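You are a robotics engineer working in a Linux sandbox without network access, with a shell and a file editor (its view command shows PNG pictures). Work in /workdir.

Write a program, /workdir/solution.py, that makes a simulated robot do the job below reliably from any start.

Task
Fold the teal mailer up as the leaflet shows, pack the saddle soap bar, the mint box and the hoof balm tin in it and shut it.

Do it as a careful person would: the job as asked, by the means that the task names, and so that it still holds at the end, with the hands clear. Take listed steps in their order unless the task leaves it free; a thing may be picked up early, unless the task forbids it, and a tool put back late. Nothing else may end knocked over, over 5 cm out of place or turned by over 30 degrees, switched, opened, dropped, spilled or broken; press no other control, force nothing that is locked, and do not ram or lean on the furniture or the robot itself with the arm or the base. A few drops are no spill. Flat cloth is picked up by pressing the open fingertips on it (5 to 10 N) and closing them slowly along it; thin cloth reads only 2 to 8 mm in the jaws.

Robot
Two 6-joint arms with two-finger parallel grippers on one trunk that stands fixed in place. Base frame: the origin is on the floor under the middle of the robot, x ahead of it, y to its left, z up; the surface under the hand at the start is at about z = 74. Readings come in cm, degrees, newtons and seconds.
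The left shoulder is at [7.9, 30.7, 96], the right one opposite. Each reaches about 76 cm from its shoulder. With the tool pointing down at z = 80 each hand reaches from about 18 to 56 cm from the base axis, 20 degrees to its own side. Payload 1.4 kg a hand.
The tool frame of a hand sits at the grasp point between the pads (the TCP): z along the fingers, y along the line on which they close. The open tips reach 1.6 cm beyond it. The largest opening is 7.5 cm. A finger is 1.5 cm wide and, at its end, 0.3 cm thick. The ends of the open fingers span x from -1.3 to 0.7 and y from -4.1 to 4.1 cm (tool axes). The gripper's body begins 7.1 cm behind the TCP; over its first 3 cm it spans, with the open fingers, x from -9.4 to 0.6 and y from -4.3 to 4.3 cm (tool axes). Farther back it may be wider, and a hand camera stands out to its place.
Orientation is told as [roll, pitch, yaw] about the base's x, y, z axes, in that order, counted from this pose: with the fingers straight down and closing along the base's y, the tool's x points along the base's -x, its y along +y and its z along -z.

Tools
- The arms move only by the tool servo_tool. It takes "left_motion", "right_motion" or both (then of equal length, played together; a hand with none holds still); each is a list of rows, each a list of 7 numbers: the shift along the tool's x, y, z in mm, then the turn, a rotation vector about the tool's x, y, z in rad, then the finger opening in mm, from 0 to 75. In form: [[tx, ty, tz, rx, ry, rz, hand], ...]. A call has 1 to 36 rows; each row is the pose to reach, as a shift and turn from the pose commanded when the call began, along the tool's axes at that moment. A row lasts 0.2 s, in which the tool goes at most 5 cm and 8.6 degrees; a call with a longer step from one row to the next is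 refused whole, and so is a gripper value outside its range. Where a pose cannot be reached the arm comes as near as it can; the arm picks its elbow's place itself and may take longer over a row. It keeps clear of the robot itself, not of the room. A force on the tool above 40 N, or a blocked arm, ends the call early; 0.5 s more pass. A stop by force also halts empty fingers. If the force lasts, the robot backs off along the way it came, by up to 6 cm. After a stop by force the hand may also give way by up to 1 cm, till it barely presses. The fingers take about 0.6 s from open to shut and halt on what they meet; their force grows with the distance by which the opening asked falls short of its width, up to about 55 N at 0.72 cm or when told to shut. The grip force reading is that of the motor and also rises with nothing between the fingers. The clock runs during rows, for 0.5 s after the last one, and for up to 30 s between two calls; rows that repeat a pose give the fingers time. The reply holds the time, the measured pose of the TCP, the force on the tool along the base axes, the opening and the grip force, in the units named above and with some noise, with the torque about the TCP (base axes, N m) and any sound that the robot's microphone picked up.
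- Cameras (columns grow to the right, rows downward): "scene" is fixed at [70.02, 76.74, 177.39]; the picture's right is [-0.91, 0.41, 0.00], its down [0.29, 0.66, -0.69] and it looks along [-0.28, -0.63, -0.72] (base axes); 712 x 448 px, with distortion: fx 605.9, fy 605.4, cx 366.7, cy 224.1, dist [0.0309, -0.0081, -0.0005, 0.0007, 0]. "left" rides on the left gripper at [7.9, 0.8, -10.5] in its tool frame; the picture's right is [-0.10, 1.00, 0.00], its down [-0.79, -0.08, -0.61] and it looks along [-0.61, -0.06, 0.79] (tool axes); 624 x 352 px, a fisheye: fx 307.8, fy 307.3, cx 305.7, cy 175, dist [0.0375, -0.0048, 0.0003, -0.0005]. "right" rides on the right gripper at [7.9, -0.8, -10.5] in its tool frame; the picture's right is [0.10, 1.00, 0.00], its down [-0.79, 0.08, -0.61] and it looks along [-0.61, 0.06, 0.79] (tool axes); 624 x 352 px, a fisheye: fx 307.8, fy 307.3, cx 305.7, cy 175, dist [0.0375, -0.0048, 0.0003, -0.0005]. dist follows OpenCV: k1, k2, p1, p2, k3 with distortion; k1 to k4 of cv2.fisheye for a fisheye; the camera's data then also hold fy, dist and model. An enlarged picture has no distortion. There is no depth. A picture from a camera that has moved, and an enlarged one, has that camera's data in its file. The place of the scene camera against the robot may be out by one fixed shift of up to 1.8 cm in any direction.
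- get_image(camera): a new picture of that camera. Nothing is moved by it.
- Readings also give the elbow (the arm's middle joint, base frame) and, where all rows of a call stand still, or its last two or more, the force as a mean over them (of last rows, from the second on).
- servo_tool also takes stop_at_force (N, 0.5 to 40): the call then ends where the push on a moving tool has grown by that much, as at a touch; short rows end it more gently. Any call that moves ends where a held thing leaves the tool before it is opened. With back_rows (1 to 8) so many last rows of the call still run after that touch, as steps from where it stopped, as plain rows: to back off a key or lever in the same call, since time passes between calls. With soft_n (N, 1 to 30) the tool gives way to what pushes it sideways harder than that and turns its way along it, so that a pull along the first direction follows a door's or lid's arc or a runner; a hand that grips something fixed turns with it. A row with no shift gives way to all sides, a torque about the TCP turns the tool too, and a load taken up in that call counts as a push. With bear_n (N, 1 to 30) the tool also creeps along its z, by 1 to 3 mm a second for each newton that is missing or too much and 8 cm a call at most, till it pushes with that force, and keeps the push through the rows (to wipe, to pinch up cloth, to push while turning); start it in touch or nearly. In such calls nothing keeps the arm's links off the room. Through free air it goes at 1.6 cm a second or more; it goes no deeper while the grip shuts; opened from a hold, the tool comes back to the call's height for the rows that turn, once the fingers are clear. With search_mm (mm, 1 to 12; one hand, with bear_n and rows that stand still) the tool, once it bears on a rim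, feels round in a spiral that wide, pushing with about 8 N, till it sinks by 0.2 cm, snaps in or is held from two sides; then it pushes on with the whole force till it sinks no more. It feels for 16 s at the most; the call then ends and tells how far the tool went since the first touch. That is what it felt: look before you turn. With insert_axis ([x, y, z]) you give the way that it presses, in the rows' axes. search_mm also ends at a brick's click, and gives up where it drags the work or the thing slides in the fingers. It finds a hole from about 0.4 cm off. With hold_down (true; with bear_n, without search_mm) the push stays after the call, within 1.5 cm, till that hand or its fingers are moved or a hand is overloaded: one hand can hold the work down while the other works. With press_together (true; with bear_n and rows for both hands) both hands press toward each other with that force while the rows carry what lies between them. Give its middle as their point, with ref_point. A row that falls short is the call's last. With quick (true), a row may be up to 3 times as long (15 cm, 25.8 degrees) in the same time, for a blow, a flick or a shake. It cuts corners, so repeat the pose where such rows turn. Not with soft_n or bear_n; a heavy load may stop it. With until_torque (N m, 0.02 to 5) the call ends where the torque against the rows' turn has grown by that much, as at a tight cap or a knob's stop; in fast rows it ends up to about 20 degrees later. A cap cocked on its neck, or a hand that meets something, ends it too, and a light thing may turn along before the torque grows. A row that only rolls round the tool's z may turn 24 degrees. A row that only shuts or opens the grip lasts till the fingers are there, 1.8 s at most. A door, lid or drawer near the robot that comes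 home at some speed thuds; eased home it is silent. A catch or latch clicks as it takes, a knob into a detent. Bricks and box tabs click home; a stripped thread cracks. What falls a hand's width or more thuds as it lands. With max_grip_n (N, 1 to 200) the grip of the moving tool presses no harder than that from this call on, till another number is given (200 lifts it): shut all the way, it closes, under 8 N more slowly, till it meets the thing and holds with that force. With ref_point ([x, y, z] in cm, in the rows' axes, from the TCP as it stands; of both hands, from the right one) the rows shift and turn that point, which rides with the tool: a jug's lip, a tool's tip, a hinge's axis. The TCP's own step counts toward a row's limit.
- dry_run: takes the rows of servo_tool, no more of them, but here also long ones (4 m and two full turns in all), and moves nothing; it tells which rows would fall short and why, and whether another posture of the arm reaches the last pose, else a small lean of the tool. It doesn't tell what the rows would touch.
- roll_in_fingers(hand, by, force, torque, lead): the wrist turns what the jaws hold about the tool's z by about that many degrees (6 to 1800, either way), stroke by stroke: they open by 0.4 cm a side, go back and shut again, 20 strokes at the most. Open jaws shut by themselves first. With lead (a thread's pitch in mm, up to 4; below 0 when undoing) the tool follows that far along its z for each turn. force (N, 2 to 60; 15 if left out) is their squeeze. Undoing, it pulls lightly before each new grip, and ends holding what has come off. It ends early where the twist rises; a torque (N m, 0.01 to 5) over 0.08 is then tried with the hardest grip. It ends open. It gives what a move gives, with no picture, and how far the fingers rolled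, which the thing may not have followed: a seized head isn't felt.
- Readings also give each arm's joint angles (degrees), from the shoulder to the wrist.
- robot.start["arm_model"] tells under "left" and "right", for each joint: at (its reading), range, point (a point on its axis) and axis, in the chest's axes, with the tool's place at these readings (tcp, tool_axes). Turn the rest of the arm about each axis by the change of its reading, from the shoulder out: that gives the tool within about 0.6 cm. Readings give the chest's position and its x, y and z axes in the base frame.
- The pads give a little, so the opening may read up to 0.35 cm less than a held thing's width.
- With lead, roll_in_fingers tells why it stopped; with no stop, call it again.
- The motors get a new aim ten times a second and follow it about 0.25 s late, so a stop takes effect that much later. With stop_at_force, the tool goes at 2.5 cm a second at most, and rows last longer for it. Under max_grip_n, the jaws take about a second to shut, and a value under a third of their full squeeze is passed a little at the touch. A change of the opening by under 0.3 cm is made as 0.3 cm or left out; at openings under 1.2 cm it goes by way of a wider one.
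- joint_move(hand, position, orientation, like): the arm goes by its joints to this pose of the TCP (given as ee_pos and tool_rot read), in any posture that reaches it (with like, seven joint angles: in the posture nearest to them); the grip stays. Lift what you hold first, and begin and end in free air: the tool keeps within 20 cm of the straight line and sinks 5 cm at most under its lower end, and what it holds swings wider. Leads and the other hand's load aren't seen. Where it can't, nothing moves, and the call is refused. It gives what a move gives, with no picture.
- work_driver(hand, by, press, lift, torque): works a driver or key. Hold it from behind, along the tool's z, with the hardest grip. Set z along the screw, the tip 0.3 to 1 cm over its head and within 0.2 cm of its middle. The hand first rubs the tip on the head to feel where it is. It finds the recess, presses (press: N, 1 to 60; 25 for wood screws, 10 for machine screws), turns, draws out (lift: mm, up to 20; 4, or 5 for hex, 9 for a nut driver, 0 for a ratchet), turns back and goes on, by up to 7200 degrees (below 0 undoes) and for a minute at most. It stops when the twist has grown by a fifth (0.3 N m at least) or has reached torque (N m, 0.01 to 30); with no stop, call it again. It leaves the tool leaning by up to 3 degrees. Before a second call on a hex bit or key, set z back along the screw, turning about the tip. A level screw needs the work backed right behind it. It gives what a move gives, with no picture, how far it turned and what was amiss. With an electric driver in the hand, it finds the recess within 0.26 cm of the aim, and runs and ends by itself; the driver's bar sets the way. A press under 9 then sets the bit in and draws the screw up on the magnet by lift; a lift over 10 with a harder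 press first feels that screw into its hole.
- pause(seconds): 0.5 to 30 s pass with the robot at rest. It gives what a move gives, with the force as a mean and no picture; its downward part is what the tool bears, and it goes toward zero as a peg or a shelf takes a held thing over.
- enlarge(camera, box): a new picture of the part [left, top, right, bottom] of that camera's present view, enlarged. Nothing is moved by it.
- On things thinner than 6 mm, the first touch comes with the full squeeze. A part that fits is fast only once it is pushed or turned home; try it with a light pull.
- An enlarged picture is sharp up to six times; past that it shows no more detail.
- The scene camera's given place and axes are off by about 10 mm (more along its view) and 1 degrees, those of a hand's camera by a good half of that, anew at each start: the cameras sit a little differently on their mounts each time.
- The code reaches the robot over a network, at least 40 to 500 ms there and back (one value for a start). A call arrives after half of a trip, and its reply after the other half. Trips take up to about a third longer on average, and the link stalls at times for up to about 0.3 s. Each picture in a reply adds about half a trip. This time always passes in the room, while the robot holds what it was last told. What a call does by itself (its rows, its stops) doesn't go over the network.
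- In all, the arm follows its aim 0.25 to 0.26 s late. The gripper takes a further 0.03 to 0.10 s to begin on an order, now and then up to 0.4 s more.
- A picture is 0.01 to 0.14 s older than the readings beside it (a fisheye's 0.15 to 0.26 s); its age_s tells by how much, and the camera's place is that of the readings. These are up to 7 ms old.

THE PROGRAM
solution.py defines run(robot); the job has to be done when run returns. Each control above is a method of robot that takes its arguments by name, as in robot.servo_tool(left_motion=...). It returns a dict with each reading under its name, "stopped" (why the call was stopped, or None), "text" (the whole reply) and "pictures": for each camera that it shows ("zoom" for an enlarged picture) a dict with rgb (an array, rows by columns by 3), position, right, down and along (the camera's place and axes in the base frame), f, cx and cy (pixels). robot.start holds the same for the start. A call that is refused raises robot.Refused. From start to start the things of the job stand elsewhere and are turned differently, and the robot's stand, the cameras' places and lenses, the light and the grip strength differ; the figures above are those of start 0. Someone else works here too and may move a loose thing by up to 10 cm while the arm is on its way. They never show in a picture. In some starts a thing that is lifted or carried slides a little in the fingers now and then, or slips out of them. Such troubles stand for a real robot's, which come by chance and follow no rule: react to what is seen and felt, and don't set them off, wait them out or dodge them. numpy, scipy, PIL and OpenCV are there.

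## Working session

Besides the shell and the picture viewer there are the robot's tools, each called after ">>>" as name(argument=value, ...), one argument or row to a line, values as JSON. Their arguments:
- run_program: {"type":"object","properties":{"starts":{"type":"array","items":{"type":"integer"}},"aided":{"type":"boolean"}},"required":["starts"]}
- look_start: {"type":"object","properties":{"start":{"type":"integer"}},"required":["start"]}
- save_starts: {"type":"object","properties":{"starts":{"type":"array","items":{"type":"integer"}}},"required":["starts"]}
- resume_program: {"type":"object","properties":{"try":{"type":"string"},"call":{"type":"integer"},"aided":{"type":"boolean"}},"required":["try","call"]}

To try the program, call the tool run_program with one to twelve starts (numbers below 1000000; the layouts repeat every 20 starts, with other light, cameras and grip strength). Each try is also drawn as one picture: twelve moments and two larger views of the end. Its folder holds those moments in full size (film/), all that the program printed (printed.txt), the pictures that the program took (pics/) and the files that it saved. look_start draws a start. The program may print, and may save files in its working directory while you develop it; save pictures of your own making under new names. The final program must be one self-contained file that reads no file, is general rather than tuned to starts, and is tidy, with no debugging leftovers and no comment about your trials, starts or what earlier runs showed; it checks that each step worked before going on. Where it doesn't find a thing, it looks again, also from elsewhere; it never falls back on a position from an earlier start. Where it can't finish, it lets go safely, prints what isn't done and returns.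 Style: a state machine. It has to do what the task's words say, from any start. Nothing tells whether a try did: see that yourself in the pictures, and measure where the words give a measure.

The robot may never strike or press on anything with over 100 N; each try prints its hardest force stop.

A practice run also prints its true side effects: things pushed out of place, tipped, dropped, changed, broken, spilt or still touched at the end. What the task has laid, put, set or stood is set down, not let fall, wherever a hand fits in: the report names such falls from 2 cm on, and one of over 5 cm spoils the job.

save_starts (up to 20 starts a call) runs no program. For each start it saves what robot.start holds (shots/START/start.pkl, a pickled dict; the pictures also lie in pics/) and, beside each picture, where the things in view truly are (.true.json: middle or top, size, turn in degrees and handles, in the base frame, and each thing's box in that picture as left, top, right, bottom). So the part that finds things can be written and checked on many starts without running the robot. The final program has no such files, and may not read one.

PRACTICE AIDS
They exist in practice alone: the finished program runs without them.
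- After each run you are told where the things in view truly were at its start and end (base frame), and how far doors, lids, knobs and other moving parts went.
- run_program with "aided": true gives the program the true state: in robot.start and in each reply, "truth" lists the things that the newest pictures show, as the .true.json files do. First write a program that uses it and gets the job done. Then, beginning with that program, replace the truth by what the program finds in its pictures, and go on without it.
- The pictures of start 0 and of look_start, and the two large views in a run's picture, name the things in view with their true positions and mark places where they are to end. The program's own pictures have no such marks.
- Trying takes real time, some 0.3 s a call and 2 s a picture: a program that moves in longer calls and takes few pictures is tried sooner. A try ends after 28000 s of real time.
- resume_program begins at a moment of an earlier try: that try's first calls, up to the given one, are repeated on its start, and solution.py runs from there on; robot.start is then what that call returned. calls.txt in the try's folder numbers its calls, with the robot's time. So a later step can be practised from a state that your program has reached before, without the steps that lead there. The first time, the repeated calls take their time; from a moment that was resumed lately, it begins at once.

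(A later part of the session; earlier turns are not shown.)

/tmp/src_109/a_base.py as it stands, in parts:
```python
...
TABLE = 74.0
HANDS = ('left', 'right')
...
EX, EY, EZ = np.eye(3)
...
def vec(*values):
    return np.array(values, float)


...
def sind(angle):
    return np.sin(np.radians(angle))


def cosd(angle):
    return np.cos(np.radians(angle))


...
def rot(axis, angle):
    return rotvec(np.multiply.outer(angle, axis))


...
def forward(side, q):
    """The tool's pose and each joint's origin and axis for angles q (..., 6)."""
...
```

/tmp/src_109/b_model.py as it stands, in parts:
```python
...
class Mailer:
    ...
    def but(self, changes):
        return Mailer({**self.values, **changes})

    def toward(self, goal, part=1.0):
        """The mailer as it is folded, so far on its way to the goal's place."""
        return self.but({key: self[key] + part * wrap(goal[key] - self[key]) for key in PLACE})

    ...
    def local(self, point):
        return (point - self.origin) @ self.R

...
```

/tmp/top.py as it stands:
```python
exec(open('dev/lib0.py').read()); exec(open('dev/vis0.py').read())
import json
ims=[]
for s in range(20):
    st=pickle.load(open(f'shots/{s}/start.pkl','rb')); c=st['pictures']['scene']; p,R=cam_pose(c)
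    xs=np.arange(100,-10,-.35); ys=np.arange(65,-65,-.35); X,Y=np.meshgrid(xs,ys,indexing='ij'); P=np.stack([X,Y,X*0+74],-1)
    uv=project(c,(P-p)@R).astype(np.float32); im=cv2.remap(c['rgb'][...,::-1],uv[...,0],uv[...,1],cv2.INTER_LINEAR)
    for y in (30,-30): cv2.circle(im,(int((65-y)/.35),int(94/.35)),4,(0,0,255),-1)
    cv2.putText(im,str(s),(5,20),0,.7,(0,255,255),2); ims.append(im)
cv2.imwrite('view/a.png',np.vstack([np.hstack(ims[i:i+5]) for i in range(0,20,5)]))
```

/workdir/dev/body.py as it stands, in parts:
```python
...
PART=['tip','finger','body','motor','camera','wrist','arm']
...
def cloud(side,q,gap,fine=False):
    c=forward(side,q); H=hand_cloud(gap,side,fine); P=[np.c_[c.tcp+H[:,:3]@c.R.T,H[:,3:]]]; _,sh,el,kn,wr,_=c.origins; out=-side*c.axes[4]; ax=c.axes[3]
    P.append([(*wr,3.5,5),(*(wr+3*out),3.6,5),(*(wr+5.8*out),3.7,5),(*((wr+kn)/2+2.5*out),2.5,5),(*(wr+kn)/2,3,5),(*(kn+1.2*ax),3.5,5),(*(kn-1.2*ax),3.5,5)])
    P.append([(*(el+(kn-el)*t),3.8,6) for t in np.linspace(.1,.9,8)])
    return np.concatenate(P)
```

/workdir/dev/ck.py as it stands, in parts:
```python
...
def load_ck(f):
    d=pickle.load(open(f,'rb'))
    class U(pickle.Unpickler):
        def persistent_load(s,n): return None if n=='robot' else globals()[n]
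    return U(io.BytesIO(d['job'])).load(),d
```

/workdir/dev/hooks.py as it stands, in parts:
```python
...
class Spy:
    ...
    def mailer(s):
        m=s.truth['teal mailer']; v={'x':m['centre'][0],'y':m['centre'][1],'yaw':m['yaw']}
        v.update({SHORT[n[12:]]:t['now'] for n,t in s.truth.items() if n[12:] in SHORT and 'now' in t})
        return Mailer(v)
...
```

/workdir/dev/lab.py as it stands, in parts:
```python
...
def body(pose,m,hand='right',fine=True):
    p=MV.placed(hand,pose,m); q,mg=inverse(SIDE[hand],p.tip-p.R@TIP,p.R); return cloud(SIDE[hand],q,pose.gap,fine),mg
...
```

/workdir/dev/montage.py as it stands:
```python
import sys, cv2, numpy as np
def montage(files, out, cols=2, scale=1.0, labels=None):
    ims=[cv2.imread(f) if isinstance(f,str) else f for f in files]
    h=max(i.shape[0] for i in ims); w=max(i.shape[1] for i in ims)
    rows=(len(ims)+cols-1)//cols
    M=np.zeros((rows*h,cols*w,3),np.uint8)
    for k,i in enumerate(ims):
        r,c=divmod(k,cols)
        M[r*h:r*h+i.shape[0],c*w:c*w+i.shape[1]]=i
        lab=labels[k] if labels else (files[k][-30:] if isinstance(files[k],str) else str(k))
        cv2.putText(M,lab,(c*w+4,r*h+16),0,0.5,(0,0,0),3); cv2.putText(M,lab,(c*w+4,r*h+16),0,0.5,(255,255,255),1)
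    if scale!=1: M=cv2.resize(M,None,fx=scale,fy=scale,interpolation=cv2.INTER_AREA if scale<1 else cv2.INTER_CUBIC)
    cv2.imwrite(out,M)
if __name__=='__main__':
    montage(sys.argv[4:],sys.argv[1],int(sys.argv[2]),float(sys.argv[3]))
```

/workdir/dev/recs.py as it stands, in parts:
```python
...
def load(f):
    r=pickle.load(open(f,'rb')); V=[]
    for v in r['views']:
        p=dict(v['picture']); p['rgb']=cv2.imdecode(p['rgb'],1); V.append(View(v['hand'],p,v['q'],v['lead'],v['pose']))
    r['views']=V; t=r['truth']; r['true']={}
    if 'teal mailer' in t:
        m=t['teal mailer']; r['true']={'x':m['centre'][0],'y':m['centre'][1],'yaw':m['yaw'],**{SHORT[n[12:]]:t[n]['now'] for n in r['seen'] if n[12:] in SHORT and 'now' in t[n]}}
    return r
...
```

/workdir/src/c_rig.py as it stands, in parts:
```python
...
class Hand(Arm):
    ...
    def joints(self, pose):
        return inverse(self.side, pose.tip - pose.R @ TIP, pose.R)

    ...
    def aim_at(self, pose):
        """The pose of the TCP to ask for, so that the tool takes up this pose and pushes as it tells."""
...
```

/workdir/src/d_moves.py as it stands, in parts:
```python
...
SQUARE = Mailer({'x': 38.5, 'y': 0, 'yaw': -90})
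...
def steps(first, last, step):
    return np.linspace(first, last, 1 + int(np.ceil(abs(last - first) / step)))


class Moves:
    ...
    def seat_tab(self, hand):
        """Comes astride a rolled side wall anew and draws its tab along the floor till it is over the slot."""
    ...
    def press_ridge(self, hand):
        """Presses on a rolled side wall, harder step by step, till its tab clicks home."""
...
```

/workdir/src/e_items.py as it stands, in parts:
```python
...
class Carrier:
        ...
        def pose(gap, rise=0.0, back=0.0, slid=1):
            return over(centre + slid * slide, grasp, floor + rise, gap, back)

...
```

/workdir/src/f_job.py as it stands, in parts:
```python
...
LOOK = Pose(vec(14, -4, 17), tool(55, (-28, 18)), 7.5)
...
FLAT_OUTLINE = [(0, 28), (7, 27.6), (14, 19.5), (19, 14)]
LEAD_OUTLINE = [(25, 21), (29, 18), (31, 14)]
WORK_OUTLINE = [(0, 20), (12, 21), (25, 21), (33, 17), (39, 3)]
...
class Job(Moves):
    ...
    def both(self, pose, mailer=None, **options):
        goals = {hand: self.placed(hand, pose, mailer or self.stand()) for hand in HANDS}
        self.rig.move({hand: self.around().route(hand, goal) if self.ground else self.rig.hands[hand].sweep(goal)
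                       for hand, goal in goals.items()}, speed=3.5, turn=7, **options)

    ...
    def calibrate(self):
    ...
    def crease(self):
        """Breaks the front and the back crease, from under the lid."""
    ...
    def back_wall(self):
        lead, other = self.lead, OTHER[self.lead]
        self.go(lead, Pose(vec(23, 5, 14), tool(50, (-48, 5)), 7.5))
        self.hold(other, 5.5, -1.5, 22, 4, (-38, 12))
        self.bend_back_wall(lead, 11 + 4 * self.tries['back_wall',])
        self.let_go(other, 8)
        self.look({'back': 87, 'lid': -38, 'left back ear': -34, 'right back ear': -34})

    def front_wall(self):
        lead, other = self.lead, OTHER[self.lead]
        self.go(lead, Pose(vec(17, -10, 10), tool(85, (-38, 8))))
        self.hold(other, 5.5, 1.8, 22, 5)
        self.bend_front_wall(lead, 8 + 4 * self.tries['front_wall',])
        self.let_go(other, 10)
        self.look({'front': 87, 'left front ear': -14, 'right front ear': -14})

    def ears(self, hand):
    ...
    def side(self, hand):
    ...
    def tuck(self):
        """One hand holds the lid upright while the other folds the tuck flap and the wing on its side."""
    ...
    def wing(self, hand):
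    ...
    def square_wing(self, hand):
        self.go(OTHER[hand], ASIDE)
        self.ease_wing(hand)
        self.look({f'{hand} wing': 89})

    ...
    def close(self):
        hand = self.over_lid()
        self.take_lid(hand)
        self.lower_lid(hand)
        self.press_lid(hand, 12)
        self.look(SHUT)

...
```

>>> resume_program(
  try="113_start40",
  call=225,
  aided=true,
)

```text
start 40: the program ran to its end; ended at 606 s after 8 calls; force stops 0; side effects: prize box leaflet is still touched; picture: runs/121_start40/film.png
truly, at the start (base frame, cm): teal mailer middle [23.3, -9.7, 74.1], turned -127.0 degrees; saddle soap bar middle [62.7, 8.7, 74.9], turned -147.0 degrees; teal mailer inside top [23.6, -10.0, 74.3], turned -127.0 degrees; mint box middle [42.1, 12.4, 74.8], turned 122.0 degrees; hoof balm tin middle [26.0, -44.4, 74.9], turned 56.0 degrees; teal mailer left inner wall middle [35.0, 5.7, 74.1], turned to -0.0 degrees (shut 90.0, open 0.0); teal mailer lid middle [36.4, -19.7, 74.1], turned to -0.0 degrees (shut 90.0, open 0.0); teal mailer left wall top middle [33.0, 3.0, 74.1], turned to -0.0 degrees (shut 90.0, open 0.0); teal mailer right lid wing middle [30.1, -28.0, 74.1], turned to 0.0 degrees (shut 90.0, open 0.0); teal mailer left outer wall middle [30.9, 0.2, 74.1], turned to -0.0 degrees (shut 90.0, open 0.0); teal mailer back wall middle [29.9, -14.7, 74.1], turned to -0.0 degrees (shut 90.0, open 0.0); teal mailer left front ear middle [23.6, 4.2, 74.1], turned to -0.0 degrees (shut 90.0, open 0.0); teal mailer right back ear middle [23.0, -23.6, 74.1], turned to 0.0 degrees (shut 90.0, open 0.0); teal mailer tuck flap middle [42.6, -24.4, 74.1], turned to -0.0 degrees (shut 90.0, open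 0.0); teal mailer left back ear middle [36.6, -5.7, 74.1], turned to 0.0 degrees (shut 90.0, open 0.0); teal mailer left lid wing middle [42.8, -11.3, 74.1], turned to 0.0 degrees (shut 90.0, open 0.0)
truly, at the end (base frame, cm): teal mailer middle [39.3, 5.4, 74.1], turned -87.0 degrees; saddle soap bar middle [51.9, 16.8, 74.9], turned -155.0 degrees; teal mailer inside top [39.7, 5.4, 74.3], turned -87.0 degrees; mint box middle [49.9, 24.9, 74.8], turned 174.0 degrees; hoof balm tin middle [26.0, -44.4, 74.9], turned 56.0 degrees; teal mailer left front ear middle [35.8, 14.0, 77.3], turned to 95.7 degrees (shut 90.0, open 0.0); teal mailer left back ear middle [43.2, 14.4, 77.8], turned to 94.8 degrees (shut 90.0, open 0.0); teal mailer front wall middle [33.9, 5.1, 77.3], turned to 85.8 degrees (shut 90.0, open 0.0); teal mailer left outer wall middle [38.7, 17.8, 74.2], turned to 0.0 degrees (shut 90.0, open 0.0); teal mailer right inner wall middle [40.3, -14.0, 74.2], turned to -0.0 degrees (shut 90.0, open 0.0); teal mailer left wall top middle [38.5, 21.3, 74.2], turned to 0.4 degrees (shut 90.0, open 0.0); teal mailer right wall top middle [40.1, -10.6, 74.2], turned to 0.1 degrees (shut 90.0, open 0.0); teal mailer right lid wing middle [52.0, -4.5, 82.1], turned to 6.6 degrees (shut 90.0, open 0.0); teal mailer left inner wall middle [38.3, 24.7, 74.2], turned to 0.2 degrees (shut 90.0, open 0.0); teal mailer back wall middle [45.7, 5.7, 77.0], turned to 66.1 degrees (shut 90.0, open 0.0); teal mailer left lid wing middle [51.0, 16.5, 81.9], turned to 0.6 degrees (shut 90.0, open 0.0)
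truly, parts that move: teal mailer left inner wall turns from 90 (shut) to 0 (open) degrees: -0 at the start, -0 to 0.2 on the way, 0.2 at the end; teal mailer lid turns from 90 (shut) to 0 (open) degrees: -0 at the start, -0 to -0 on the way, -0 at the end; teal mailer left wall top turns from 90 (shut) to 0 (open) degrees: -0 at the start, -0 to 0.4 on the way, 0.4 at the end; teal mailer right lid wing turns from 90 (shut) to 0 (open) degrees: 0 at the start, 0 to 6.6 on the way, 6.6 at the end; teal mailer left outer wall turns from 90 (shut) to 0 (open) degrees: -0 at the start, -0 to -0 on the way, 0 at the end; teal mailer back wall turns from 90 (shut) to 0 (open) degrees: -0 at the start, -0 to 66.1 on the way, 66.1 at the end; teal mailer left front ear turns from 90 (shut) to 0 (open) degrees: -0 at the start, -0 to 95.7 on the way, 95.7 at the end; teal mailer right back ear turns from 90 (shut) to 0 (open) degrees: 0 at the start, 0 to 88.4 on the way, 88.4 at the end
```

```bash
cd /workdir; cat runs/121_start40/log.txt | cut -c1-220 | sed 's/  */ /g' 
```

```text
225 t588 side right
 q [-0.5, 22.9, 0.0, 116.6, 27.6, 40.4, -10.0] F [-3.4, 1.4, 0.2] aim [ 39.1 -18. 86.6] at [38.79, -18.12, 86.32] None
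 q [-0.6, 23.0, 0.0, 116.3, 27.8, 39.6, -9.6] F [-2.9, 1.6, -0.1] aim [ 39.1 -18. 86.6] at [38.86, -18.0, 86.57] None
 q [-0.6, 23.0, 0.0, 116.3, 27.8, 39.6, -9.6] F [-3.7, 1.6, -0.1] aim [ 39.1 -18. 86.6] at [38.9, -18.01, 86.59] None
 q [-0.6, 23.0, 0.0, 116.2, 27.8, 39.6, -9.6] F [-2.5, 0.4, 0.2] aim [ 39.1 -18. 86.6] at [38.91, -18.01, 86.6] None
 q [-0.6, 23.0, 0.0, 116.2, 27.8, 39.6, -9.6] F [-3.6, 0.3, 0.1] aim [ 39.1 -18. 86.6] at [38.94, -18.01, 86.59] None
 ! 231 stopped in row 8 (right hand): the arm was blocked; the commanded pose is now the measured one []
 q [2.7, 63.7, 0.0, 78.0, 33.2, 20.6, -2.0] F [2.2, -0.1, -3.1] aim [ 47.6 -12.5 78.5] at [47.59, -12.49, 78.48] stopped in row 8 (right hand): the arm was blocked; the commanded pose is now the measured one
 231 right_back_wall r tip=[16.6 7.8 3.1] e=[0. 0. 0.] dR=[0. 0. 0.] g=0.00
 M(39.3,5.4,74.1,-87) back=66
side right - stopped in row 8 (right hand): the arm was blocked; the commanded pose is now the measured one
 q [-6.5, 61.9, 0.0, 67.5, 62.5, 23.1, -23.9] F [-4.0, 3.0, 1.0] aim [ 48. -20.5 81.6] at [48.27, -20.15, 83.13] None
```

```bash
cd /workdir; ls runs/121_start40/pics runs/121_start40/film | tr '\n' ' '; python3 dev/montage.py /tmp/m.png 2 0.9 $(ls runs/121_start40/pics/*zoom.png | tail -1) $(ls runs/121_start40/film/*.png | tail -1); grep -n "class Ground" -A48 src/b_model.py
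```

```text
runs/121_start40/film: 00_588s.png 01_588s.png 02_588s.png 03_588s.png 04_588s.png 05_588s.png 06_606s.png 07_606s.png 08_606s.png 09_606s.png 10_606s.png 11_606s.png  runs/121_start40/pics: 271_right.json 271_right.png 278_zoom.json 278_zoom.png 422:class Ground:
423-    """Maps of how far each place lies inside the table top, and before whatever stands behind the free top."""
424-
425-    def __init__(self, views, blank):
426-        top = panel_at(blank.local(MAP_POINTS)) >= 0
427-        for view in views:
428-            wood = np.median([np.percentile(other.warmth[other.hidden < 0.5], 75) for other in views if other.hand == view.hand])
429-            top |= sample(view.warmth, view.project(MAP_POINTS), 0) > 0.58 * wood
430-        top = depth_inside(depth_inside(depth_inside(top) > 0.9) > -5.5) > 4.5
431-        parts = cv2.connectedComponents(top.astype(np.uint8))[1]
432-        top = parts == on_map(parts, blank.origin)
433-        behind = np.any([on_map(top, share * MAP_POINTS) for share in np.arange(0.5, 1, 0.05)], 0)
434-        self.table, self.room = depth_inside(top), depth_inside(top | ~behind)
435-
436-
437-Item = namedtuple('Item', 'name length width height colour slot')
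438-Spot = namedtuple('Spot', 'centre heading fit')
439-ITEMS = [Item('saddle soap bar', 7.2, 4.4, 1.8, 'yellow', -4.0),
440-         Item('mint box', 7.6, 4.0, 1.7, 'red', 1.4),
441-         Item('hoof balm tin', 5.0, 5.0, 1.8, 'green', 5.0)]
442-
443-
444-def tint(view, item):
445-    """How much each pixel speaks for this thing (1) or against it (-1); card and fingers may hide it."""
446-    red, green, blue = np.moveaxis(np.log(cv2.GaussianBlur(view.rgb.astype(np.float32), (0, 0), 0.7) + 4), -1, 0)
447-    reddish, yellowish = red - green, green - blue
448-    card = (reddish < -0.36) & (yellowish < -0.35 * reddish)
449-    hue, warmth = np.degrees(np.arctan2(reddish, yellowish)), reddish + yellowish
450-    wood = (yellowish > 0.25) & (np.abs(hue - 30) < 9)
451-    wood_hue, wood_warmth = np.median(np.r_[hue[wood], 28]), np.median(np.r_[warmth[wood], 0.65])
452-    shown = {'yellow': (hue > -8) & (hue < wood_hue - 7) & (yellowish > 0.25),
453-             'red': (hue > wood_hue + 22) & (hue < 125) & (reddish > 0.2),
454-             'green': (warmth < wood_warmth - 0.4) & ~card & ((view.hidden < 0.5) | (green > 4.6))}[item.colour]
455-    shown = cv2.morphologyEx(shown.astype(np.uint8), cv2.MORPH_CLOSE, np.ones((5, 5), np.uint8))
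456-    return np.select([shown > 0, view.hidden > 0.5, card], [1, 0, -0.2], -1).astype(np.float32)
457-
458-
459-def beside_item(item, places, points):
460-    """How far points (level, n, 2) lie outside the thing, seen from above, for each of its places (x, y, heading)."""
461-    x, y = np.moveaxis(points[:, None] - places[:, None, :2], -1, 0)
462-    if item.length == item.width:
463-        return np.hypot(x[0], y[0]) - item.width / 2        # a tin's wall mirrors the table: only its top counts
464-    cos, sin = cosd(places[:, 2:]), sind(places[:, 2:])
465-    return np.maximum(np.abs(cos * x + sin * y) - item.length / 2, np.abs(cos * y - sin * x) - item.width / 2).min(0)
466-
467-
468-def fit_item(item, view, image, guess):
469-    """Fits the thing's outline to the pixels round guess, a point on its top."""
470-    distance = np.linalg.norm(guess - view.eye)
```

View /tmp/m.png

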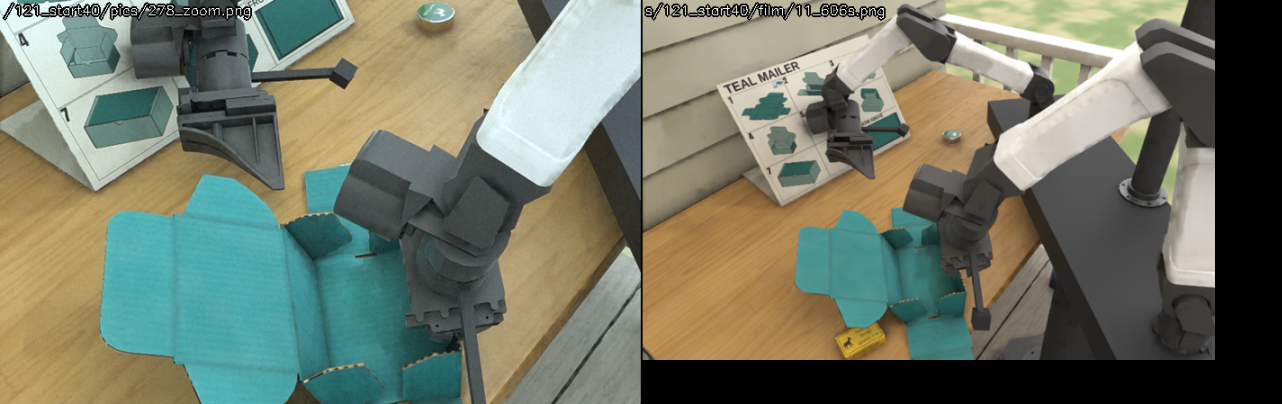

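```bash
cd /workdir; ls dev; cat dev/dry3.py; sed -n 91,125p src/a_base.py; ls shots | tr '\n' ' '; python3 - <<'E'
import json,glob
for s in range(20):
    for f in sorted(glob.glob(f'/workdir/shots/{s}/pics/*scene.true.json')):
        t=json.load(open(f)); t=t if isinstance(t,list) else t.get('things',t)
        for x in t:
            if 'leaflet' in x['name']: print(s,{k:v for k,v in x.items() if k not in('name','box')})
E
```

```text
alldry.sh
body.py
build.py
ck.py
cks.py
col.py
dry.py
dry2.py
dry3.py
e1.py
e2.py
e3.py
e4.py
e5.py
e6.py
e7.py
e8.py
e9.py
est.py
f1.py
f2.py
fi.py
fi2.py
fr.py
fv.py
g1.py
g10.py
g11.py
g12.py
g13.py
g14.py
g15.py
g16.py
g17.py
g18.py
g19.py
g2.py
g20.py
g21.py
g22.py
g23.py
g24.py
g25.py
g26.py
g27.py
g28.py
g29.py
g3.py
g30.py
g31.py
g32.py
g33.py
g34.py
g35.py
g36.py
g37.py
g38.py
g39.py
g4.py
g5.py
g6.py
g7.py
g8.py
g9.py
gr.py
hooks.py
hue.py
hue2.py
k1.py
kin0.py
lab.py
last.sh
late.py
lay.py
lg.sh
lib0.py
lk.py
montage.py
o.py
pk.py
range.py
reach.py
recs.py
rect.py
rig1.py
rig2.py
rv.py
short.sh
starts.py
sum.py
t1.py
top.py
vis0.py
w.py
x0.py
x1.py
"""dry3.py seed count [park]: random things packed on an ideal robot"""
import sys,glob,json,pickle
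exec(open('/workdir/dev/top.py').read().split("if __name__")[0])
def truth(s):
    T={}
    for f in glob.glob(f'/workdir/shots/{s}/pics/*.true.json'):
        d=json.load(open(f)); T.update({t['name']:t for t in (d if isinstance(d,list) else d.get('things',d))})
    return T
VERBOSE='-v' in sys.argv
class DryRig(Rig):
    t=0; job=None
    def play(rig,steps,**o):
        W={}; n=len(next(iter(steps.values()))); rig.t+=n*.2+.9
        def low(k,v,i,what):
            if k not in W or v<W[k][0]: W[k]=(v,i,what)
        f=sys._getframe(1)
        while f.f_code.co_name in ('move','go','play','both','travel','run'): f=f.f_back
        m=rig.job.mailer; tree=m and card_tree(m)
        for i in range(n):
            A={h:cloud(a.side,inverse(a.side,*(a.aim_at(steps[h][i]) if h in steps else a.aim)[:2])[0],a.pose.gap) for h,a in rig.hands.items()}
            if i%2 and i<n-1: continue
            C={}
            for h,a in rig.hands.items():
                q,mg=a.joints(a.pose); C[h]=c=cloud(a.side,q,a.pose.gap)
                if h not in steps: continue
                low('reach',mg,i,f'{h[0]} {q.round(0)}'); k=c[:,4]>0; z=c[k,2]-c[k,3]-TABLE; low('table',z.min(),i,h[0]+PART[int(c[k,4][z.argmin()])])
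                low('platform',min(room(c),room(A[h])),i,h[0])
                if tree and (f.f_code.co_name in Job.__dict__ or f.f_code.co_name in Carrier.__dict__ or f.f_code.co_name!=rig.last or f.f_code.co_name in('hold','clasp','unclasp','let_go','drag')):
                    k=c[:,4]>(0 if f.f_code.co_name not in Job.__dict__ else -1); d,j=tree[0].query(c[k,:3]); d=d-c[k,3]-CARD/2; low('card',d.min(),i,f'{h[0]}{PART[int(c[k,4][d.argmin()])]}/{NAMES[tree[1][j[d.argmin()]]]}')
            for key,a,b in (('hands',C['left'],C['right']),('aims',A['left'],A['right'])):
                low(key,apart(a,b),i,'')
        for h in steps: rig.hands[h].aim=rig.hands[h].aim_at(steps[h][-1])
        rig.last=f.f_code.co_name
        lim={'reach':5,'table':.25,'platform':.8,'hands':2.5,'aims':2,'card':.5}
        bad=[f'{k} {v:.1f}@{i}/{n} {w}' for k,(v,i,w) in W.items() if v<lim[k]]
        if bad: print(f'   {f.f_code.co_name}:{f.f_lineno}','; '.join(bad))
    def wait(rig,s=.5): rig.t+=s
    def at(rig,h): return rig.hands[h].pose._replace(gap=rig.job.width if rig.laden else .25)
    def view(rig,h,p=None): rig.t+=.5

import time
class DryJob(Job):
    def look(j,e=None): j.mailer=j.mailer.but(e or {}); j.both(LOOK)
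    def check_in_place(j,h): pass
    def find(j,item,v,boxed=False): return j.true[item]
_set,_fetch,_route,_take=Carrier.set_down,Carrier.fetch,Surroundings.route,Carrier.take
def set_down(c,item,g,centre,*a): _set(c,item,g,centre,*a); c.rig.job.true[item]=Spot(centre,g.heading,1)
def fetch(c,item,spot,way,ar): h=_fetch(c,item,spot,way,ar); c.rig.job.true[item]=spot._replace(centre=spot.centre+way); print('   fetched',spot.centre[:2],way[:2]); return h
def take(c,item,g,spot): print('   take',g.hand,np.array(g[1:])); c.rig.job.width=item.width; _take(c,item,g,spot)
def route(s,hand,goal,lowest=0,load=NO_LOAD):
    t=time.time(); r=_route(s,hand,goal,lowest,load); a=s.arms[hand].pose; d=np.r_[r[0].tip-a.tip,r[-2].tip-goal.tip][[1,2,4,5]]
    c=s.clearance([p for leg in zip([a]+r,r) for p in line(*leg)],load).min()
    if c<1 or abs(d[[0,2]]).max()>0 or max(r[0].tip[2]-max(a.tip[2],TABLE+lowest),0)>0: print('   route',sys._getframe(1).f_code.co_name,hand[0],d.round(),f'clear {c:.1f} {time.time()-t:.1f}s')
    return r
Carrier.set_down,Carrier.fetch,Surroundings.route,Carrier.take=set_down,fetch,route,take
def ground_for(edge,foot):
    g=Ground.__new__(Ground); u,v=MAP_POINTS[...,0],MAP_POINTS[...,1]; g.table=depth_inside((u>edge)&(u<foot+20*(np.abs(v)>22))&(np.abs(v)<54)); g.room=depth_inside(u<foot+20*(np.abs(v)>22)); return g
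if __name__=='__main__':
  st=pickle.load(open('/workdir/shots/7/start.pkl','rb'))
  class R: start=st; Refused=KeyError
  for seed in range(int(sys.argv[1]),int(sys.argv[1])+int(sys.argv[2])):
    rng=np.random.default_rng(seed); j=DryJob(R); j.rig.__class__=DryRig; j.rig.job=j; j.rig.last=''; j.ground=ground_for(14,rng.uniform(62,75))
    j.mailer=M(38.5,0,-90,front=89,back=90,lid=-48,left_wing=8,right_wing=8,**{f'{h} {p}':90 for h in HANDS for p in ('outer','top','inner','front ear','back ear')})
    item=ITEMS[rng.integers(3)]; side=-1 if item is ITEMS[2] else 1
    while 1:
        c=vec(rng.uniform(25,68),side*rng.uniform(8,42),TABLE); h=rng.uniform(0,180)
        if on_map(j.ground.table,c)>4 and not(abs(c[0]-38.5)<10 and abs(c[1])<14): break
    j.true={item:Spot(c,h,1)}; j.spots=dict(j.true); j.tin_hand='right'; j.rig.move({h:a.sweep(j.placed(h,LOOK,j.mailer)) for h,a in j.rig.hands.items()})
    print(seed,item.colour,c[:2].round(),round(h)); t=time.time(); j.attempt(('pack',item.name))
def forward(side, q):
    """The tool's pose and each joint's origin and axis for angles q (..., 6)."""
    q1, q2, q3, q4, q5, q6 = np.moveaxis(np.asarray(q, float), -1, 0)
    R1 = rot(EZ, side * q1)
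    R3 = R1 @ rot(EY, q2 + q3 - 90)
    R4 = R3 @ rot(EY, q4)
    R5 = R4 @ rot(EZ, -side * (q5 - 90))
    R = R5 @ rot(EX, side * q6) @ FLANGE
    shoulder = arm_base(side) + 2 * R1[..., 0]
    elbow = shoulder + UPPER_ARM * (R1 @ rot(EY, q2))[..., 2]
    knuckle = elbow + R3 @ FOREARM
    wrist = knuckle + WRIST_LINK * R4[..., 0]
    origins = [shoulder - 2 * R1[..., 0], shoulder, elbow, knuckle, wrist, wrist]
    axes = [side * R1[..., 2], R1[..., 1], R1[..., 1], R1[..., 1], -side * R4[..., 2], side * R5[..., 0]]
    return Chain(wrist + R @ HAND_LINK, R, np.stack(origins, -2), np.stack(axes, -2))


def inverse(side, tcp, R):
    """Joint angles for a pose of the tool, and their least distance from a limit (below 0: out of reach)."""
    wrist = tcp - R @ HAND_LINK - arm_base(side)
    swing = np.degrees(np.arctan2(wrist[1], wrist[0]))
    pitch, yaw, roll = Rotation.from_matrix(rot(EZ, -swing) @ R @ FLANGE.T).as_euler('YZX', degrees=True)
    out = np.hypot(*wrist[:2]) - 2 - WRIST_LINK * cosd(pitch)
    up = wrist[2] + WRIST_LINK * sind(pitch)
    span, fore = np.hypot(out, up), np.linalg.norm(FOREARM)

    def corner(a, b, c):
        return np.degrees(np.arccos(np.clip((a * a + b * b - c * c) / (2 * a * b), -1, 1)))

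    q2 = 90 - np.degrees(np.arctan2(up, out)) - corner(UPPER_ARM, span, fore)
    q3 = 180 - corner(UPPER_ARM, fore, span) + np.degrees(np.arctan2(FOREARM[2], FOREARM[0]))
    q = vec(side * swing, q2, q3, pitch - q2 - q3 + 90, 90 - side * yaw, side * roll)
    return q, min((q - JOINT_LOW).min(), (JOINT_HIGH - q).min(), 4 * (UPPER_ARM + fore - span - 0.5))


0 1 10 11 12 13 14 15 16 17 18 19 2 3 4 5 6 7 8 9 0 {'centre': [58.2, -38.3, 87.3], 'size': [42.0, 19.3, 26.5], 'yaw': -137.0, 'tilt': 0, 'foot_top_z': [74.0, 100.5]}
```

```bash
cd /workdir; cat dev/body.py | head -60; cat dev/alldry.sh; sed -n 1,200p dev/dry2.py | tail -25; cat dev/lay.py | head -20; for s in 0 1 2 3; do ls shots/$s/pics | tr '\n' ' '; done
```

```text
# collision cloud of an arm: x,y,z,radius,part
PART=['tip','finger','body','motor','camera','wrist','arm']
_HC={}
def hand_cloud(gap,side,fine=False):
    key=(round(gap,1),side,fine)
    if key in _HC: return _HC[key]
    P=[]; s1,s2=(.4,.5) if fine else (.9,1.3)
    for d in np.linspace(0,8.7,1+int(8.7/s1)):
        xf=np.interp(d,[0,2,4,6,7.5,8.7],[-.8,-1.6,-2.8,-5.3,-8.5,-9.4])
        for x in np.linspace(xf,.6,2+int((.6-xf)/s2)):
            for s in (-1,1):
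                for t in (0,.3+.22*d): P.append((x,s*min(gap/2+t,max(4.3,gap/2+.3+.22*min(d,6))),1.6-d,0,0 if d<(1.5 if fine else 3) else 1))
    for d in np.linspace(8.7,11.7,1+int(3/s2)):
        for x in np.linspace(-9.4,.6,1+int(10/s2)):
            for y in np.linspace(-4.3,4.3,1+int(8.6/s2)):
                if d<8.8 or x in(-9.4,.6) or abs(y)==4.3: P.append((x,y,1.6-d,0,2))
    for d in (14,15.5,17,18.2): P.append((-4.4,0,1.6-d,3.1,3))
    for t in np.linspace(0,1,10 if fine else 6): P.append((-1.5+9.4*t,-.8*side*t,-13.5+3*t,.6+1.2*(t==1),4))
    _HC[key]=np.array(P); return _HC[key]
def cloud(side,q,gap,fine=False):
    c=forward(side,q); H=hand_cloud(gap,side,fine); P=[np.c_[c.tcp+H[:,:3]@c.R.T,H[:,3:]]]; _,sh,el,kn,wr,_=c.origins; out=-side*c.axes[4]; ax=c.axes[3]
    P.append([(*wr,3.5,5),(*(wr+3*out),3.6,5),(*(wr+5.8*out),3.7,5),(*((wr+kn)/2+2.5*out),2.5,5),(*(wr+kn)/2,3,5),(*(kn+1.2*ax),3.5,5),(*(kn-1.2*ax),3.5,5)])
    P.append([(*(el+(kn-el)*t),3.8,6) for t in np.linspace(.1,.9,8)])
    return np.concatenate(P)
for s in "$@"; do echo -n "$s: "; python3 /workdir/dev/dry2.py $s -i | grep -v -E '^   (shut|clasp|unclasp|tilt|set_down):[0-9]+ card' | sed -E 's/np.float64\(([-0-9]+)[.0-9]*\)/\1/; s/Grasp\(hand=//; s/heading=//' | grep -v -E "set \[3[678]\.[59] " | tr '\n' '|' | tr -s ' ' | cut -c1-420; echo; done
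    def fit_arms(j,b,v): return b
    def measure(j,v): return j.mailer
    def pick(j,item,*a): j.width=item.width; return super().pick(item,*a)
    def find(j,item,v,boxed=False): return j.true[item.name]
    def lock_side(j,h,*a): super().lock_side(h,*a); return True
    def attempt(j,state): print(f't{j.rig.t:.0f}',*state); super().attempt(state)
_set,_fetch=Carrier.set_down,Carrier.fetch
def set_down(c,item,g,centre,*a): _set(c,item,g,centre,*a); c.rig.job.true[item.name]=Spot(centre,g.heading,1); print('   set',centre[:2],g)
def fetch(c,item,spot,goal,m): r=c.rig.job.true[item.name]=_fetch(c,item,spot,goal,m); print('   fetched',spot.centre[:2],r.centre[:2]); return r
Carrier.set_down,Carrier.fetch=set_down,fetch
def ground_for(edge,foot,turn=0):
    g=Ground.__new__(Ground); u=MAP_POINTS@vec(cosd(turn),sind(turn),0); v=MAP_POINTS@vec(-sind(turn),cosd(turn),0); g.table=depth_inside((u>edge)&(u<foot+20*(np.abs(v)>22))&(np.abs(v)<(66 if turn else 54))); g.room=foot-u; return g
EDGE={0:(10.6,57.9,-44),7:(25,73,0),13:(26,74,0),1:(10,57,0),3:(10,58,0),16:(10,57,0),10:(20,68,0),6:(22,69,0),17:(25,73,0),15:(22,70,0),9:(22,70,0),12:(22,70,0)}
if __name__=='__main__':
    s=int(sys.argv[1]); st=pickle.load(open(f'/workdir/shots/{s}/start.pkl','rb')); T=truth(s)
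    class R: start=st; Refused=KeyError
    j=DryJob(R); j.rig.__class__=DryRig; j.rig.job=j; j.rig.last=''; m=T['teal mailer']; j.blank=M(*m['centre'][:2],m['yaw']); j.plan=None; j.ground=ground_for(*EDGE.get(s,(14,62,0)))
    j.true={i.name:Spot(vec(*T[i.name]['centre'][:2],TABLE),T[i.name]['yaw'],1) for i in ITEMS}
    if '-i' in sys.argv:
        for n in 'calibrate crease back_wall front_wall ears side tuck wing close'.split():
            def quiet(j,*a,f=getattr(Job,n)):
                p=DryRig.play; DryRig.play=lambda r,steps,**o:[setattr(r.hands[h],'aim',r.hands[h].aim_at(ps[-1])) for h,ps in steps.items()]; f(j,*a); DryRig.play=p
            setattr(DryJob,n,quiet)
        DryJob.attempt=Job.attempt
    j.run(); print('time',round(j.rig.t))
import json,glob,numpy as np
for s in range(20):
    T={}
    for f in glob.glob(f'shots/{s}/pics/*.true.json'):
        d=json.load(open(f))
        for t in (d if isinstance(d,list) else d.get('things',d)):
            T[t['name']]=t
    m=T['teal mailer']; c=np.array(m['centre'][:2]); y=np.radians(m['yaw']); R=np.array([[np.cos(y),-np.sin(y)],[np.sin(y),np.cos(y)]])
    o=f"{s:2d} M({c[0]:.0f},{c[1]:.0f},{m['yaw']:.0f})"
    for n in ('saddle soap bar','mint box','hoof balm tin','mailer leaflet'):
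        t=T.get(n)
        if t:
            p=np.array(t['centre'][:2]); l=(p-c)@R
            o+=f" {n.split()[-2]}({p[0]:.0f},{p[1]:.0f},{t['yaw']:.0f})[{l[0]:.0f},{l[1]:.0f}]"
    print(o)
print(T['mailer leaflet']); print(T['teal mailer']); print(T['hoof balm tin']); print(list(T))
000_left.json 000_left.png 000_left.true.json 000_right.json 000_right.png 000_right.true.json 000_scene.json 000_scene.png 000_scene.true.json 000_left.json 000_left.png 000_left.true.json 000_right.json 000_right.png 000_right.true.json 000_scene.json 000_scene.png 000_scene.true.json 000_left.json 000_left.png 000_left.true.json 000_right.json 000_right.png 000_right.true.json 000_scene.json 000_scene.png 000_scene.true.json 000_left.json 000_left.png 000_left.true.json 000_right.json 000_right.png 000_right.true.json 000_scene.json 000_scene.png 000_scene.true.json 
```

```bash
cd /workdir; export OMP_NUM_THREADS=1; sed -n 1,12p dev/top.py; cat dev/ck.py; cat > dev/leaf.py <<'E'
"""leaf.py RUN_startN ...: least distance of the arms from the leaflet per stroke, on an ideal robot"""
import sys,glob,json,pickle
args=sys.argv[1:]
exec(open('/workdir/dev/ck.py').read().split("if __name__")[0])
exec(open('/workdir/dev/body.py').read())
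def truth(s):
    T={}
    for f in glob.glob(f'/workdir/shots/{s}/pics/*.true.json'):
        d=json.load(open(f)); T.update({t['name']:t for t in (d if isinstance(d,list) else d.get('things',d))})
    return T
def board(t):
    R=rot(EZ,t['yaw']); c=vec(*t['centre'][:2],TABLE); w,d,h=t['size']; s=np.sign(-c@R[:,1])
    return KDTree([c+R@vec(x,s*d/2*(1-z/h),z) for x in np.arange(-w/2,w/2+.1,.5) for z in np.arange(0,h,.5)])
W={}
class DryRig(Rig):
    def play(rig,steps,**o):
        f=sys._getframe(1)
        while f.f_code.co_name in ('move','go','play','both','travel','run'): f=f.f_back
        for h,ps in steps.items():
            a=rig.hands[h]
            for p in ps[::2]+ps[-1:]:
                c=cloud(a.side,a.joints(p)[0],p.gap); d=rig.board.query(c[:,:3])[0]-c[:,3]; k=(f.f_code.co_name,h[0])
                if d.min()<W.get(k,(99,))[0]: W[k]=(d.min(),PART[int(c[d.argmin(),4])],f.f_lineno)
            a.aim=a.aim_at(ps[-1])
    def wait(rig,s=.5): pass
    def at(rig,h): return rig.hands[h].pose._replace(gap=.25)
    def view(rig,h,p=None): pass
for a in args:
    n=int(a.split('start')[1]); t=truth(n%20).get('mailer leaflet')
    if not t: print(a,'no leaflet'); continue
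    j=load_ck(sorted(glob.glob(f'/workdir/runs/{a}/ck_*.pkl'))[-1]); j=j[0] if isinstance(j,tuple) else j
    j.__class__=Job; j.rig.__class__=DryRig; j.rig.board=board(t); W.clear(); j.tries.clear(); j.locked=set()
    def look(e=None): j.mailer=j.mailer.but(e or {}); j.both(LOOK)
    j.look=look; j.fit_arms=lambda b,v:b; j.mailer=j.plan.first; j.both(LOOK); W.clear()
    try:
        j.calibrate(); j.crease(); j.mailer=j.mailer.toward(j.plan.work); j.back_wall(); j.front_wall()
        for h in HANDS: j.ears(h)
        for h in HANDS: j.mailer=j.mailer.but({'back':66}); j.side(h); j.seat_tab(h); j.press_ridge(h)
        for h in HANDS: j.mailer=j.mailer.but({f'{h} outer':50,f'{h} top':55,f'{h} inner':60}); j.side(h)
        j.tuck()
        for h in HANDS: j.wing(h); j.square_wing(h)
        j.close()
    except Setback as e: print('setback',e)
    print(a,np.round(t['centre'][:2]),t['yaw'],'work',j.plan.work['x'],j.plan.work['y'],j.plan.work['yaw'],'|',' '.join(f'{k[0]}.{k[1]}:{v[0]:.1f}{v[1][0]}' for k,v in sorted(W.items(),key=lambda kv:kv[1][0]) if v[0]<6))
E
python3 dev/leaf.py 113_start40
```

```text
exec(open('/workdir/dev/lab.py').read())
import pickle,sys
sys.path.insert(0,'/workdir/dev'); from montage import montage
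def start_views(s):
    st=pickle.load(open(f'/workdir/shots/{s}/start.pkl','rb'))
    class R: start=st
    rig=Rig(R); return rig,[rig.view(h,st['pictures'][h]) for h in HANDS]
if __name__=='__main__':
    ims=[]
    gx,gy=np.arange(85,5,-.25),np.arange(65,-65,-.25); G=np.stack([*np.meshgrid(gx,gy,indexing='ij'),np.full((len(gx),len(gy)),74.)],-1)
    for s in map(int,sys.argv[1:]):
        rig,V=start_views(s); m=search_blank(V); [fit_camera(v,m) for v in V]
"""helpers: load a checkpoint offline"""
import sys,pickle,io
exec(open('/workdir/dev/top.py').read().split("if __name__")[0])
class Dev(Job): pass
def load_ck(f):
    d=pickle.load(open(f,'rb'))
    class U(pickle.Unpickler):
        def persistent_load(s,n): return None if n=='robot' else globals()[n]
    return U(io.BytesIO(d['job'])).load(),dTraceback (most recent call last):
  File "/workdir/dev/leaf.py", line 4, in <module>
    exec(open('/workdir/dev/ck.py').read().split("if __name__")[0])
    ~~~~^^^^^^^^^^^^^^^^^^^^^^^^^^^^^^^^^^^^^^^^^^^^^^^^^^^^^^^^^^^
  File "<string>", line 3
    exec(open('/workdir/dev/top.py').read().split("
                                                  ^
SyntaxError: unterminated string literal (detected at line 3)
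```

```bash
cd /workdir; export OMP_NUM_THREADS=1; sed -i "s|exec(open('/workdir/dev/ck.py').read().split(\"if __name__\")\[0\])|exec(open('/workdir/dev/ck.py').read())|" dev/leaf.py; head -5 dev/lab.py | cut -c1-200; python3 dev/leaf.py 113_start40
```

```text
import glob,numpy as np
from scipy.spatial import cKDTree
exec(''.join(open(f).read() for f in sorted(glob.glob('/workdir/src/*.py')))); np.set_printoptions(precision=2,suppress=True,linewidth=200)
MV=Moves(None,None)
def M(x=38,y=0,yaw=-90,**k): return Mailer({'x':x,'y':y,'yaw':yaw,**{a.replace('_',' '):b for a,b in k.items()}})
113_start40 [ 58. -38.] -137.0 work 38.5 4 -90 | slide_under_lid.r:-3.2w crease.r:-3.1w raise_back_wall.r:-3.1w right_back_wall.r:-1.9w fold_ear.r:-1.9w raise_side.r:-0.6w bend_back_wall.r:0.6w fold_wing.r:1.3w wing.r:2.1w look.r:3.0w tip_base.r:3.6w scoop.r:5.4b ears.r:5.7w clasp_lid.r:6.0w
```

```bash
cd /workdir; export OMP_NUM_THREADS=1; cat > /tmp/t.py <<'E'
import sys; sys.argv=['x']
exec(open('/workdir/dev/leaf.py').read())
t=truth(0)['mailer leaflet']; B=board(t)
for q in ([2.7, 63.7, 78.0, 33.2, 20.6, -2.0],[-6.5, 61.9, 67.5, 62.5, 23.1, -23.9]):
    c=cloud(1,vec(*q),0); d=B.query(c[:,:3])[0]-c[:,3]; k=d.argmin(); print(d.min(),c[k], forward(1,vec(*q)).tcp)
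for s in range(20):
    t=truth(s).get('mailer leaflet'); print(s,t and (t['centre'],t['yaw']),end='; ')
E
python3 /tmp/t.py; python3 dev/leaf.py $(cd runs; ls -d 109_start* 113_start4[1-9] 113_start5*) 2>&1 | cut -c1-260
```

```text
-1.3301019834853611 [ 57.94 -27.55  85.33   3.7    5.  ] [ 47.59 -12.51  78.46]
-3.4016987504215135 [ 55.12 -35.6   89.66   3.6    5.  ] [ 48.27 -20.12  83.12]
0 ([58.2, -38.3, 87.3], -137.0); 1 None; 2 None; 3 None; 4 None; 5 None; 6 None; 7 None; 8 None; 9 None; 10 None; 11 None; 12 None; 13 None; 14 None; 15 None; 16 None; 17 None; 18 None; 19 None; Traceback (most recent call last):
  File "/workdir/dev/leaf.py", line 34, in <module>
    j.look=look; j.fit_arms=lambda b,v:b; j.mailer=j.plan.first; j.both(LOOK); W.clear()
                                                                 ~~~~~~^^^^^^
  File "<string>", line 1733, in both
  File "<string>", line 1729, in around
  File "<string>", line 1414, in __init__
AttributeError: 'str' object has no attribute 'height'
```

```bash
cd /workdir; export OMP_NUM_THREADS=1; python3 - <<'E'
p='dev/leaf.py'; s=open(p).read()
s=s.replace("s*d/2*(1-z/h)","s*(d/2-z*.555)")
s=s.replace("""    n=int(a.split('start')[1]); t=truth(n%20).get('mailer leaflet')
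""","""    n=int(a.split('start')[1]); t=LEAF.get(n%20)
""")
s=s.replace("for a in args:","""LEAF={}
for f in glob.glob('/workdir/runs/*_start*/ck_*.pkl'):
    n=int(f.split('start')[1].split('/')[0])%20
    if n not in LEAF:
        t=pickle.load(open(f,'rb')).get('truth',{}).get('mailer leaflet')
        if t: LEAF[n]=t
for a in args:""")
s=s.replace("j.__class__=Job;","j.__class__=Job; j.spots={};")
open(p,'w').write(s)
E
cat > /tmp/t.py <<'E'
import sys; sys.argv=['x']
exec(open('/workdir/dev/leaf.py').read())
t=LEAF[0]; B=board(t)
for q in ([2.7, 63.7, 78.0, 33.2, 20.6, -2.0],[-6.5, 61.9, 67.5, 62.5, 23.1, -23.9]):
    c=cloud(1,vec(*q),0); d=B.query(c[:,:3])[0]-c[:,3]; k=d.argmin(); print(d.min(),c[k], forward(1,vec(*q)).tcp)
for s in sorted(LEAF): print(s,LEAF[s]['centre'][:2],LEAF[s]['yaw'],end='; ')
E
python3 /tmp/t.py; echo;  python3 dev/leaf.py $(cd runs; ls -d 113_start*) 2>&1 | cut -c1-260
```

```text
0.3986617251261153 [ 57.94 -27.55  85.33   3.7    5.  ] [ 47.59 -12.51  78.46]
-3.0134417803930527 [ 57.84 -35.91  89.08   3.7    5.  ] [ 48.27 -20.12  83.12]
0 [58.2, -38.3] -137.0; 1 [68.7, -10.5] -86.0; 3 [67.7, 0.2] -87.0; 6 [79.6, -0.1] -97.0; 11 [73.5, 5.6] -87.0; 14 [71.1, 12.8] -91.0; 
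113_start40 [ 58. -38.] -137.0 work 38.5 4 -90 | slide_under_lid.r:-1.1w raise_back_wall.r:-0.6w crease.r:-0.4w right_back_wall.r:-0.4w fold_ear.r:0.1w raise_side.r:1.1w bend_back_wall.r:3.2w fold_wing.r:4.6w tip_base.r:5.0b
113_start41 [ 69. -10.] -86.0 work 38.5 -2 -90 | fold_ear.r:0.9b right_back_wall.r:3.5w bend_back_wall.r:4.1f fold_ear.l:4.5f right_back_wall.l:5.1f
113_start42 no leaflet
113_start43 [68.  0.] -87.0 work 36.5 0 -90 | fold_ear.l:1.2b fold_ear.r:2.0b right_back_wall.l:3.3b right_back_wall.r:5.0b bend_back_wall.r:5.3f
113_start44 no leaflet
113_start45 no leaflet
113_start46 [80. -0.] -97.0 work 38.5 0 -90 | 
113_start47 no leaflet
113_start48 no leaflet
113_start49 no leaflet
113_start50 no leaflet
113_start51 [74.  6.] -87.0 work 38.5 0 -90 | fold_ear.l:4.8w
```

```bash
cd /workdir; export OMP_NUM_THREADS=1; cat > dev/supp.py <<'E'
import sys; sys.argv=['x']
exec(open('/workdir/dev/leaf.py').read())
PH=np.array([0,10,25,47,60]); N=np.stack([sind(PH),cosd(PH),0*PH],-1); S={}
class R2(DryRig):
    def play(rig,steps,**o):
        f=sys._getframe(1)
        while f.f_code.co_name in ('move','go','play','both','travel','run'): f=f.f_back
        for h,ps in steps.items():
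            a=rig.hands[h]
            for p in ps[::2]+ps[-1:]:
                c=cloud(a.side,a.joints(p)[0],p.gap); l=j.mailer.local(c[:,:3])*vec(a.side,1,1)
                v=(l@N.T+(1.14*c[:,3]-.555*l[:,2])[:,None]).max(0); k=f.f_code.co_name; S[k]=np.maximum(S.get(k,-99),v)
            a.aim=a.aim_at(ps[-1])
j=load_ck(sorted(glob.glob('/workdir/runs/113_start46/ck_*.pkl'))[-1])[0]; j.__class__=Job; j.spots={}; j.rig.__class__=R2; j.tries.clear(); j.locked=set()
def look(e=None): j.mailer=j.mailer.but(e or {}); j.both(LOOK)
j.look=look; j.fit_arms=lambda b,v:b; j.mailer=SQUARE; j.both(LOOK); S.clear()
def show(name,O):
    print(name,'outline',(np.array([(x,y,0) for x,y in O])@N.T).max(0).round(1))
    for k,v in sorted(S.items(),key=lambda kv:-kv[1][3])[:7]: print('   ',k.ljust(18),v.round(1))
    S.clear()
j.crease(); show('lead',LEAD_OUTLINE+FLAT_OUTLINE)
j.back_wall(); j.front_wall()
for h in HANDS: j.ears(h)
for h in HANDS: j.mailer=j.mailer.but({'back':66}); j.side(h)
j.tuck()
for h in HANDS: j.wing(h)
show('work',WORK_OUTLINE)
E
python3 dev/supp.py; for d in runs/1{09,10,13}_start*; do n=${d##*start}; echo -n "$((n%20)):$(grep -h places $d/log.txt | sed 's/ *places //; s/M(//g; s/)//g; s/\.[05],/,/g' | cut -c1-28) | "; done | tr '|' '\n' | sort -n | tr '\n' '|'
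```

```text
lead outline [28.  28.4 29.6 33.5 34.1]
    slide_under_lid    [19.7 23.7 28.3 33.1 33.7]
    raise_back_wall    [19.7 22.4 26.4 32.5 34.1]
    crease             [15.5 20.1 25.5 32.3 33.8]
    tip_base           [19.7 22.4 25.1 26.1 25.7]
    scoop              [18.4 21.1 23.8 24.1 22.2]
    look               [ 7.1 11.8 17.7 23.7 25.5]
    hold               [15.8 16.9 20.7 23.6 23.6]
work outline [21.  25.  29.6 35.7 37.1]
    right_back_wall    [18.  23.2 29.6 36.2 37.6]
    fold_ear           [20.3 24.1 30.4 35.4 35.8]
    raise_side         [13.2 19.2 26.9 34.6 36.8]
    bend_back_wall     [16.4 20.9 26.3 32.5 34.1]
    fold_wing          [11.5 15.4 23.2 31.  33. ]
    wing               [ 3.9 10.3 19.2 28.5 31.5]
    tuck               [ 5.6 11.2 19.4 27.7 30.1]
 | 0:38,0,-90  38,4,-90  right | 0:38,0,-90  38,4,-90  right |0:38,0,-90  38,4,-90  right | 1:30,0,-90  38,-2,-90  right | 1:30,0,-90  38,0,-90  right | 2:36,0,-90  38,0,-90  right | 2:36,0,-90  38,0,-90  right | 3:29,0,-90  36,0,-90  right | 3:29,0,-90  36,6,-90  right | 4:37,0,-90  38,0,-90  right | 4:37,0,-90  38,0,-90  right | 5:36,0,-90  38,0,-90  right | 5:36,0,-90  38,0,-90  right | 6:38,0,-90  38,0,-90  right | 6:38,0,-90  38,0,-90  right | 7:38,0,-90  38,0,-90  right | 7:38,0,-90  38,0,-90  right | 7:38,0,-90  38,0,-90  right | 8:36,0,-90  38,0,-90  right | 8:37,0,-90  38,0,-90  right | 9:38,0,-90  38,0,-90  right | 9:38,0,-90  38,0,-90  right | 10:38,0,-90  38,0,-90  right | 10:38,0,-90  38,0,-90  right | 11:36,0,-90  38,0,-90  right | 11:36,0,-90  38,0,-90  right | 12:38,0,-90  38,0,-90  right | 13:38,0,-90  38,0,-90  right | 14:34,0,-90  38,0,-90  right | 15:38,0,-90  38,0,-90  right | 16:29,4,-90  36,-4,-90  right | 17:38,0,-90  38,0,-90  right | 18:35,0,-90  38,0,-90  right | 18:35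,0,-90  38,0,-90  right | 19:37,0,-90  38,0,-90  right | 19:37,0,-90  38,0,-90  right |
```

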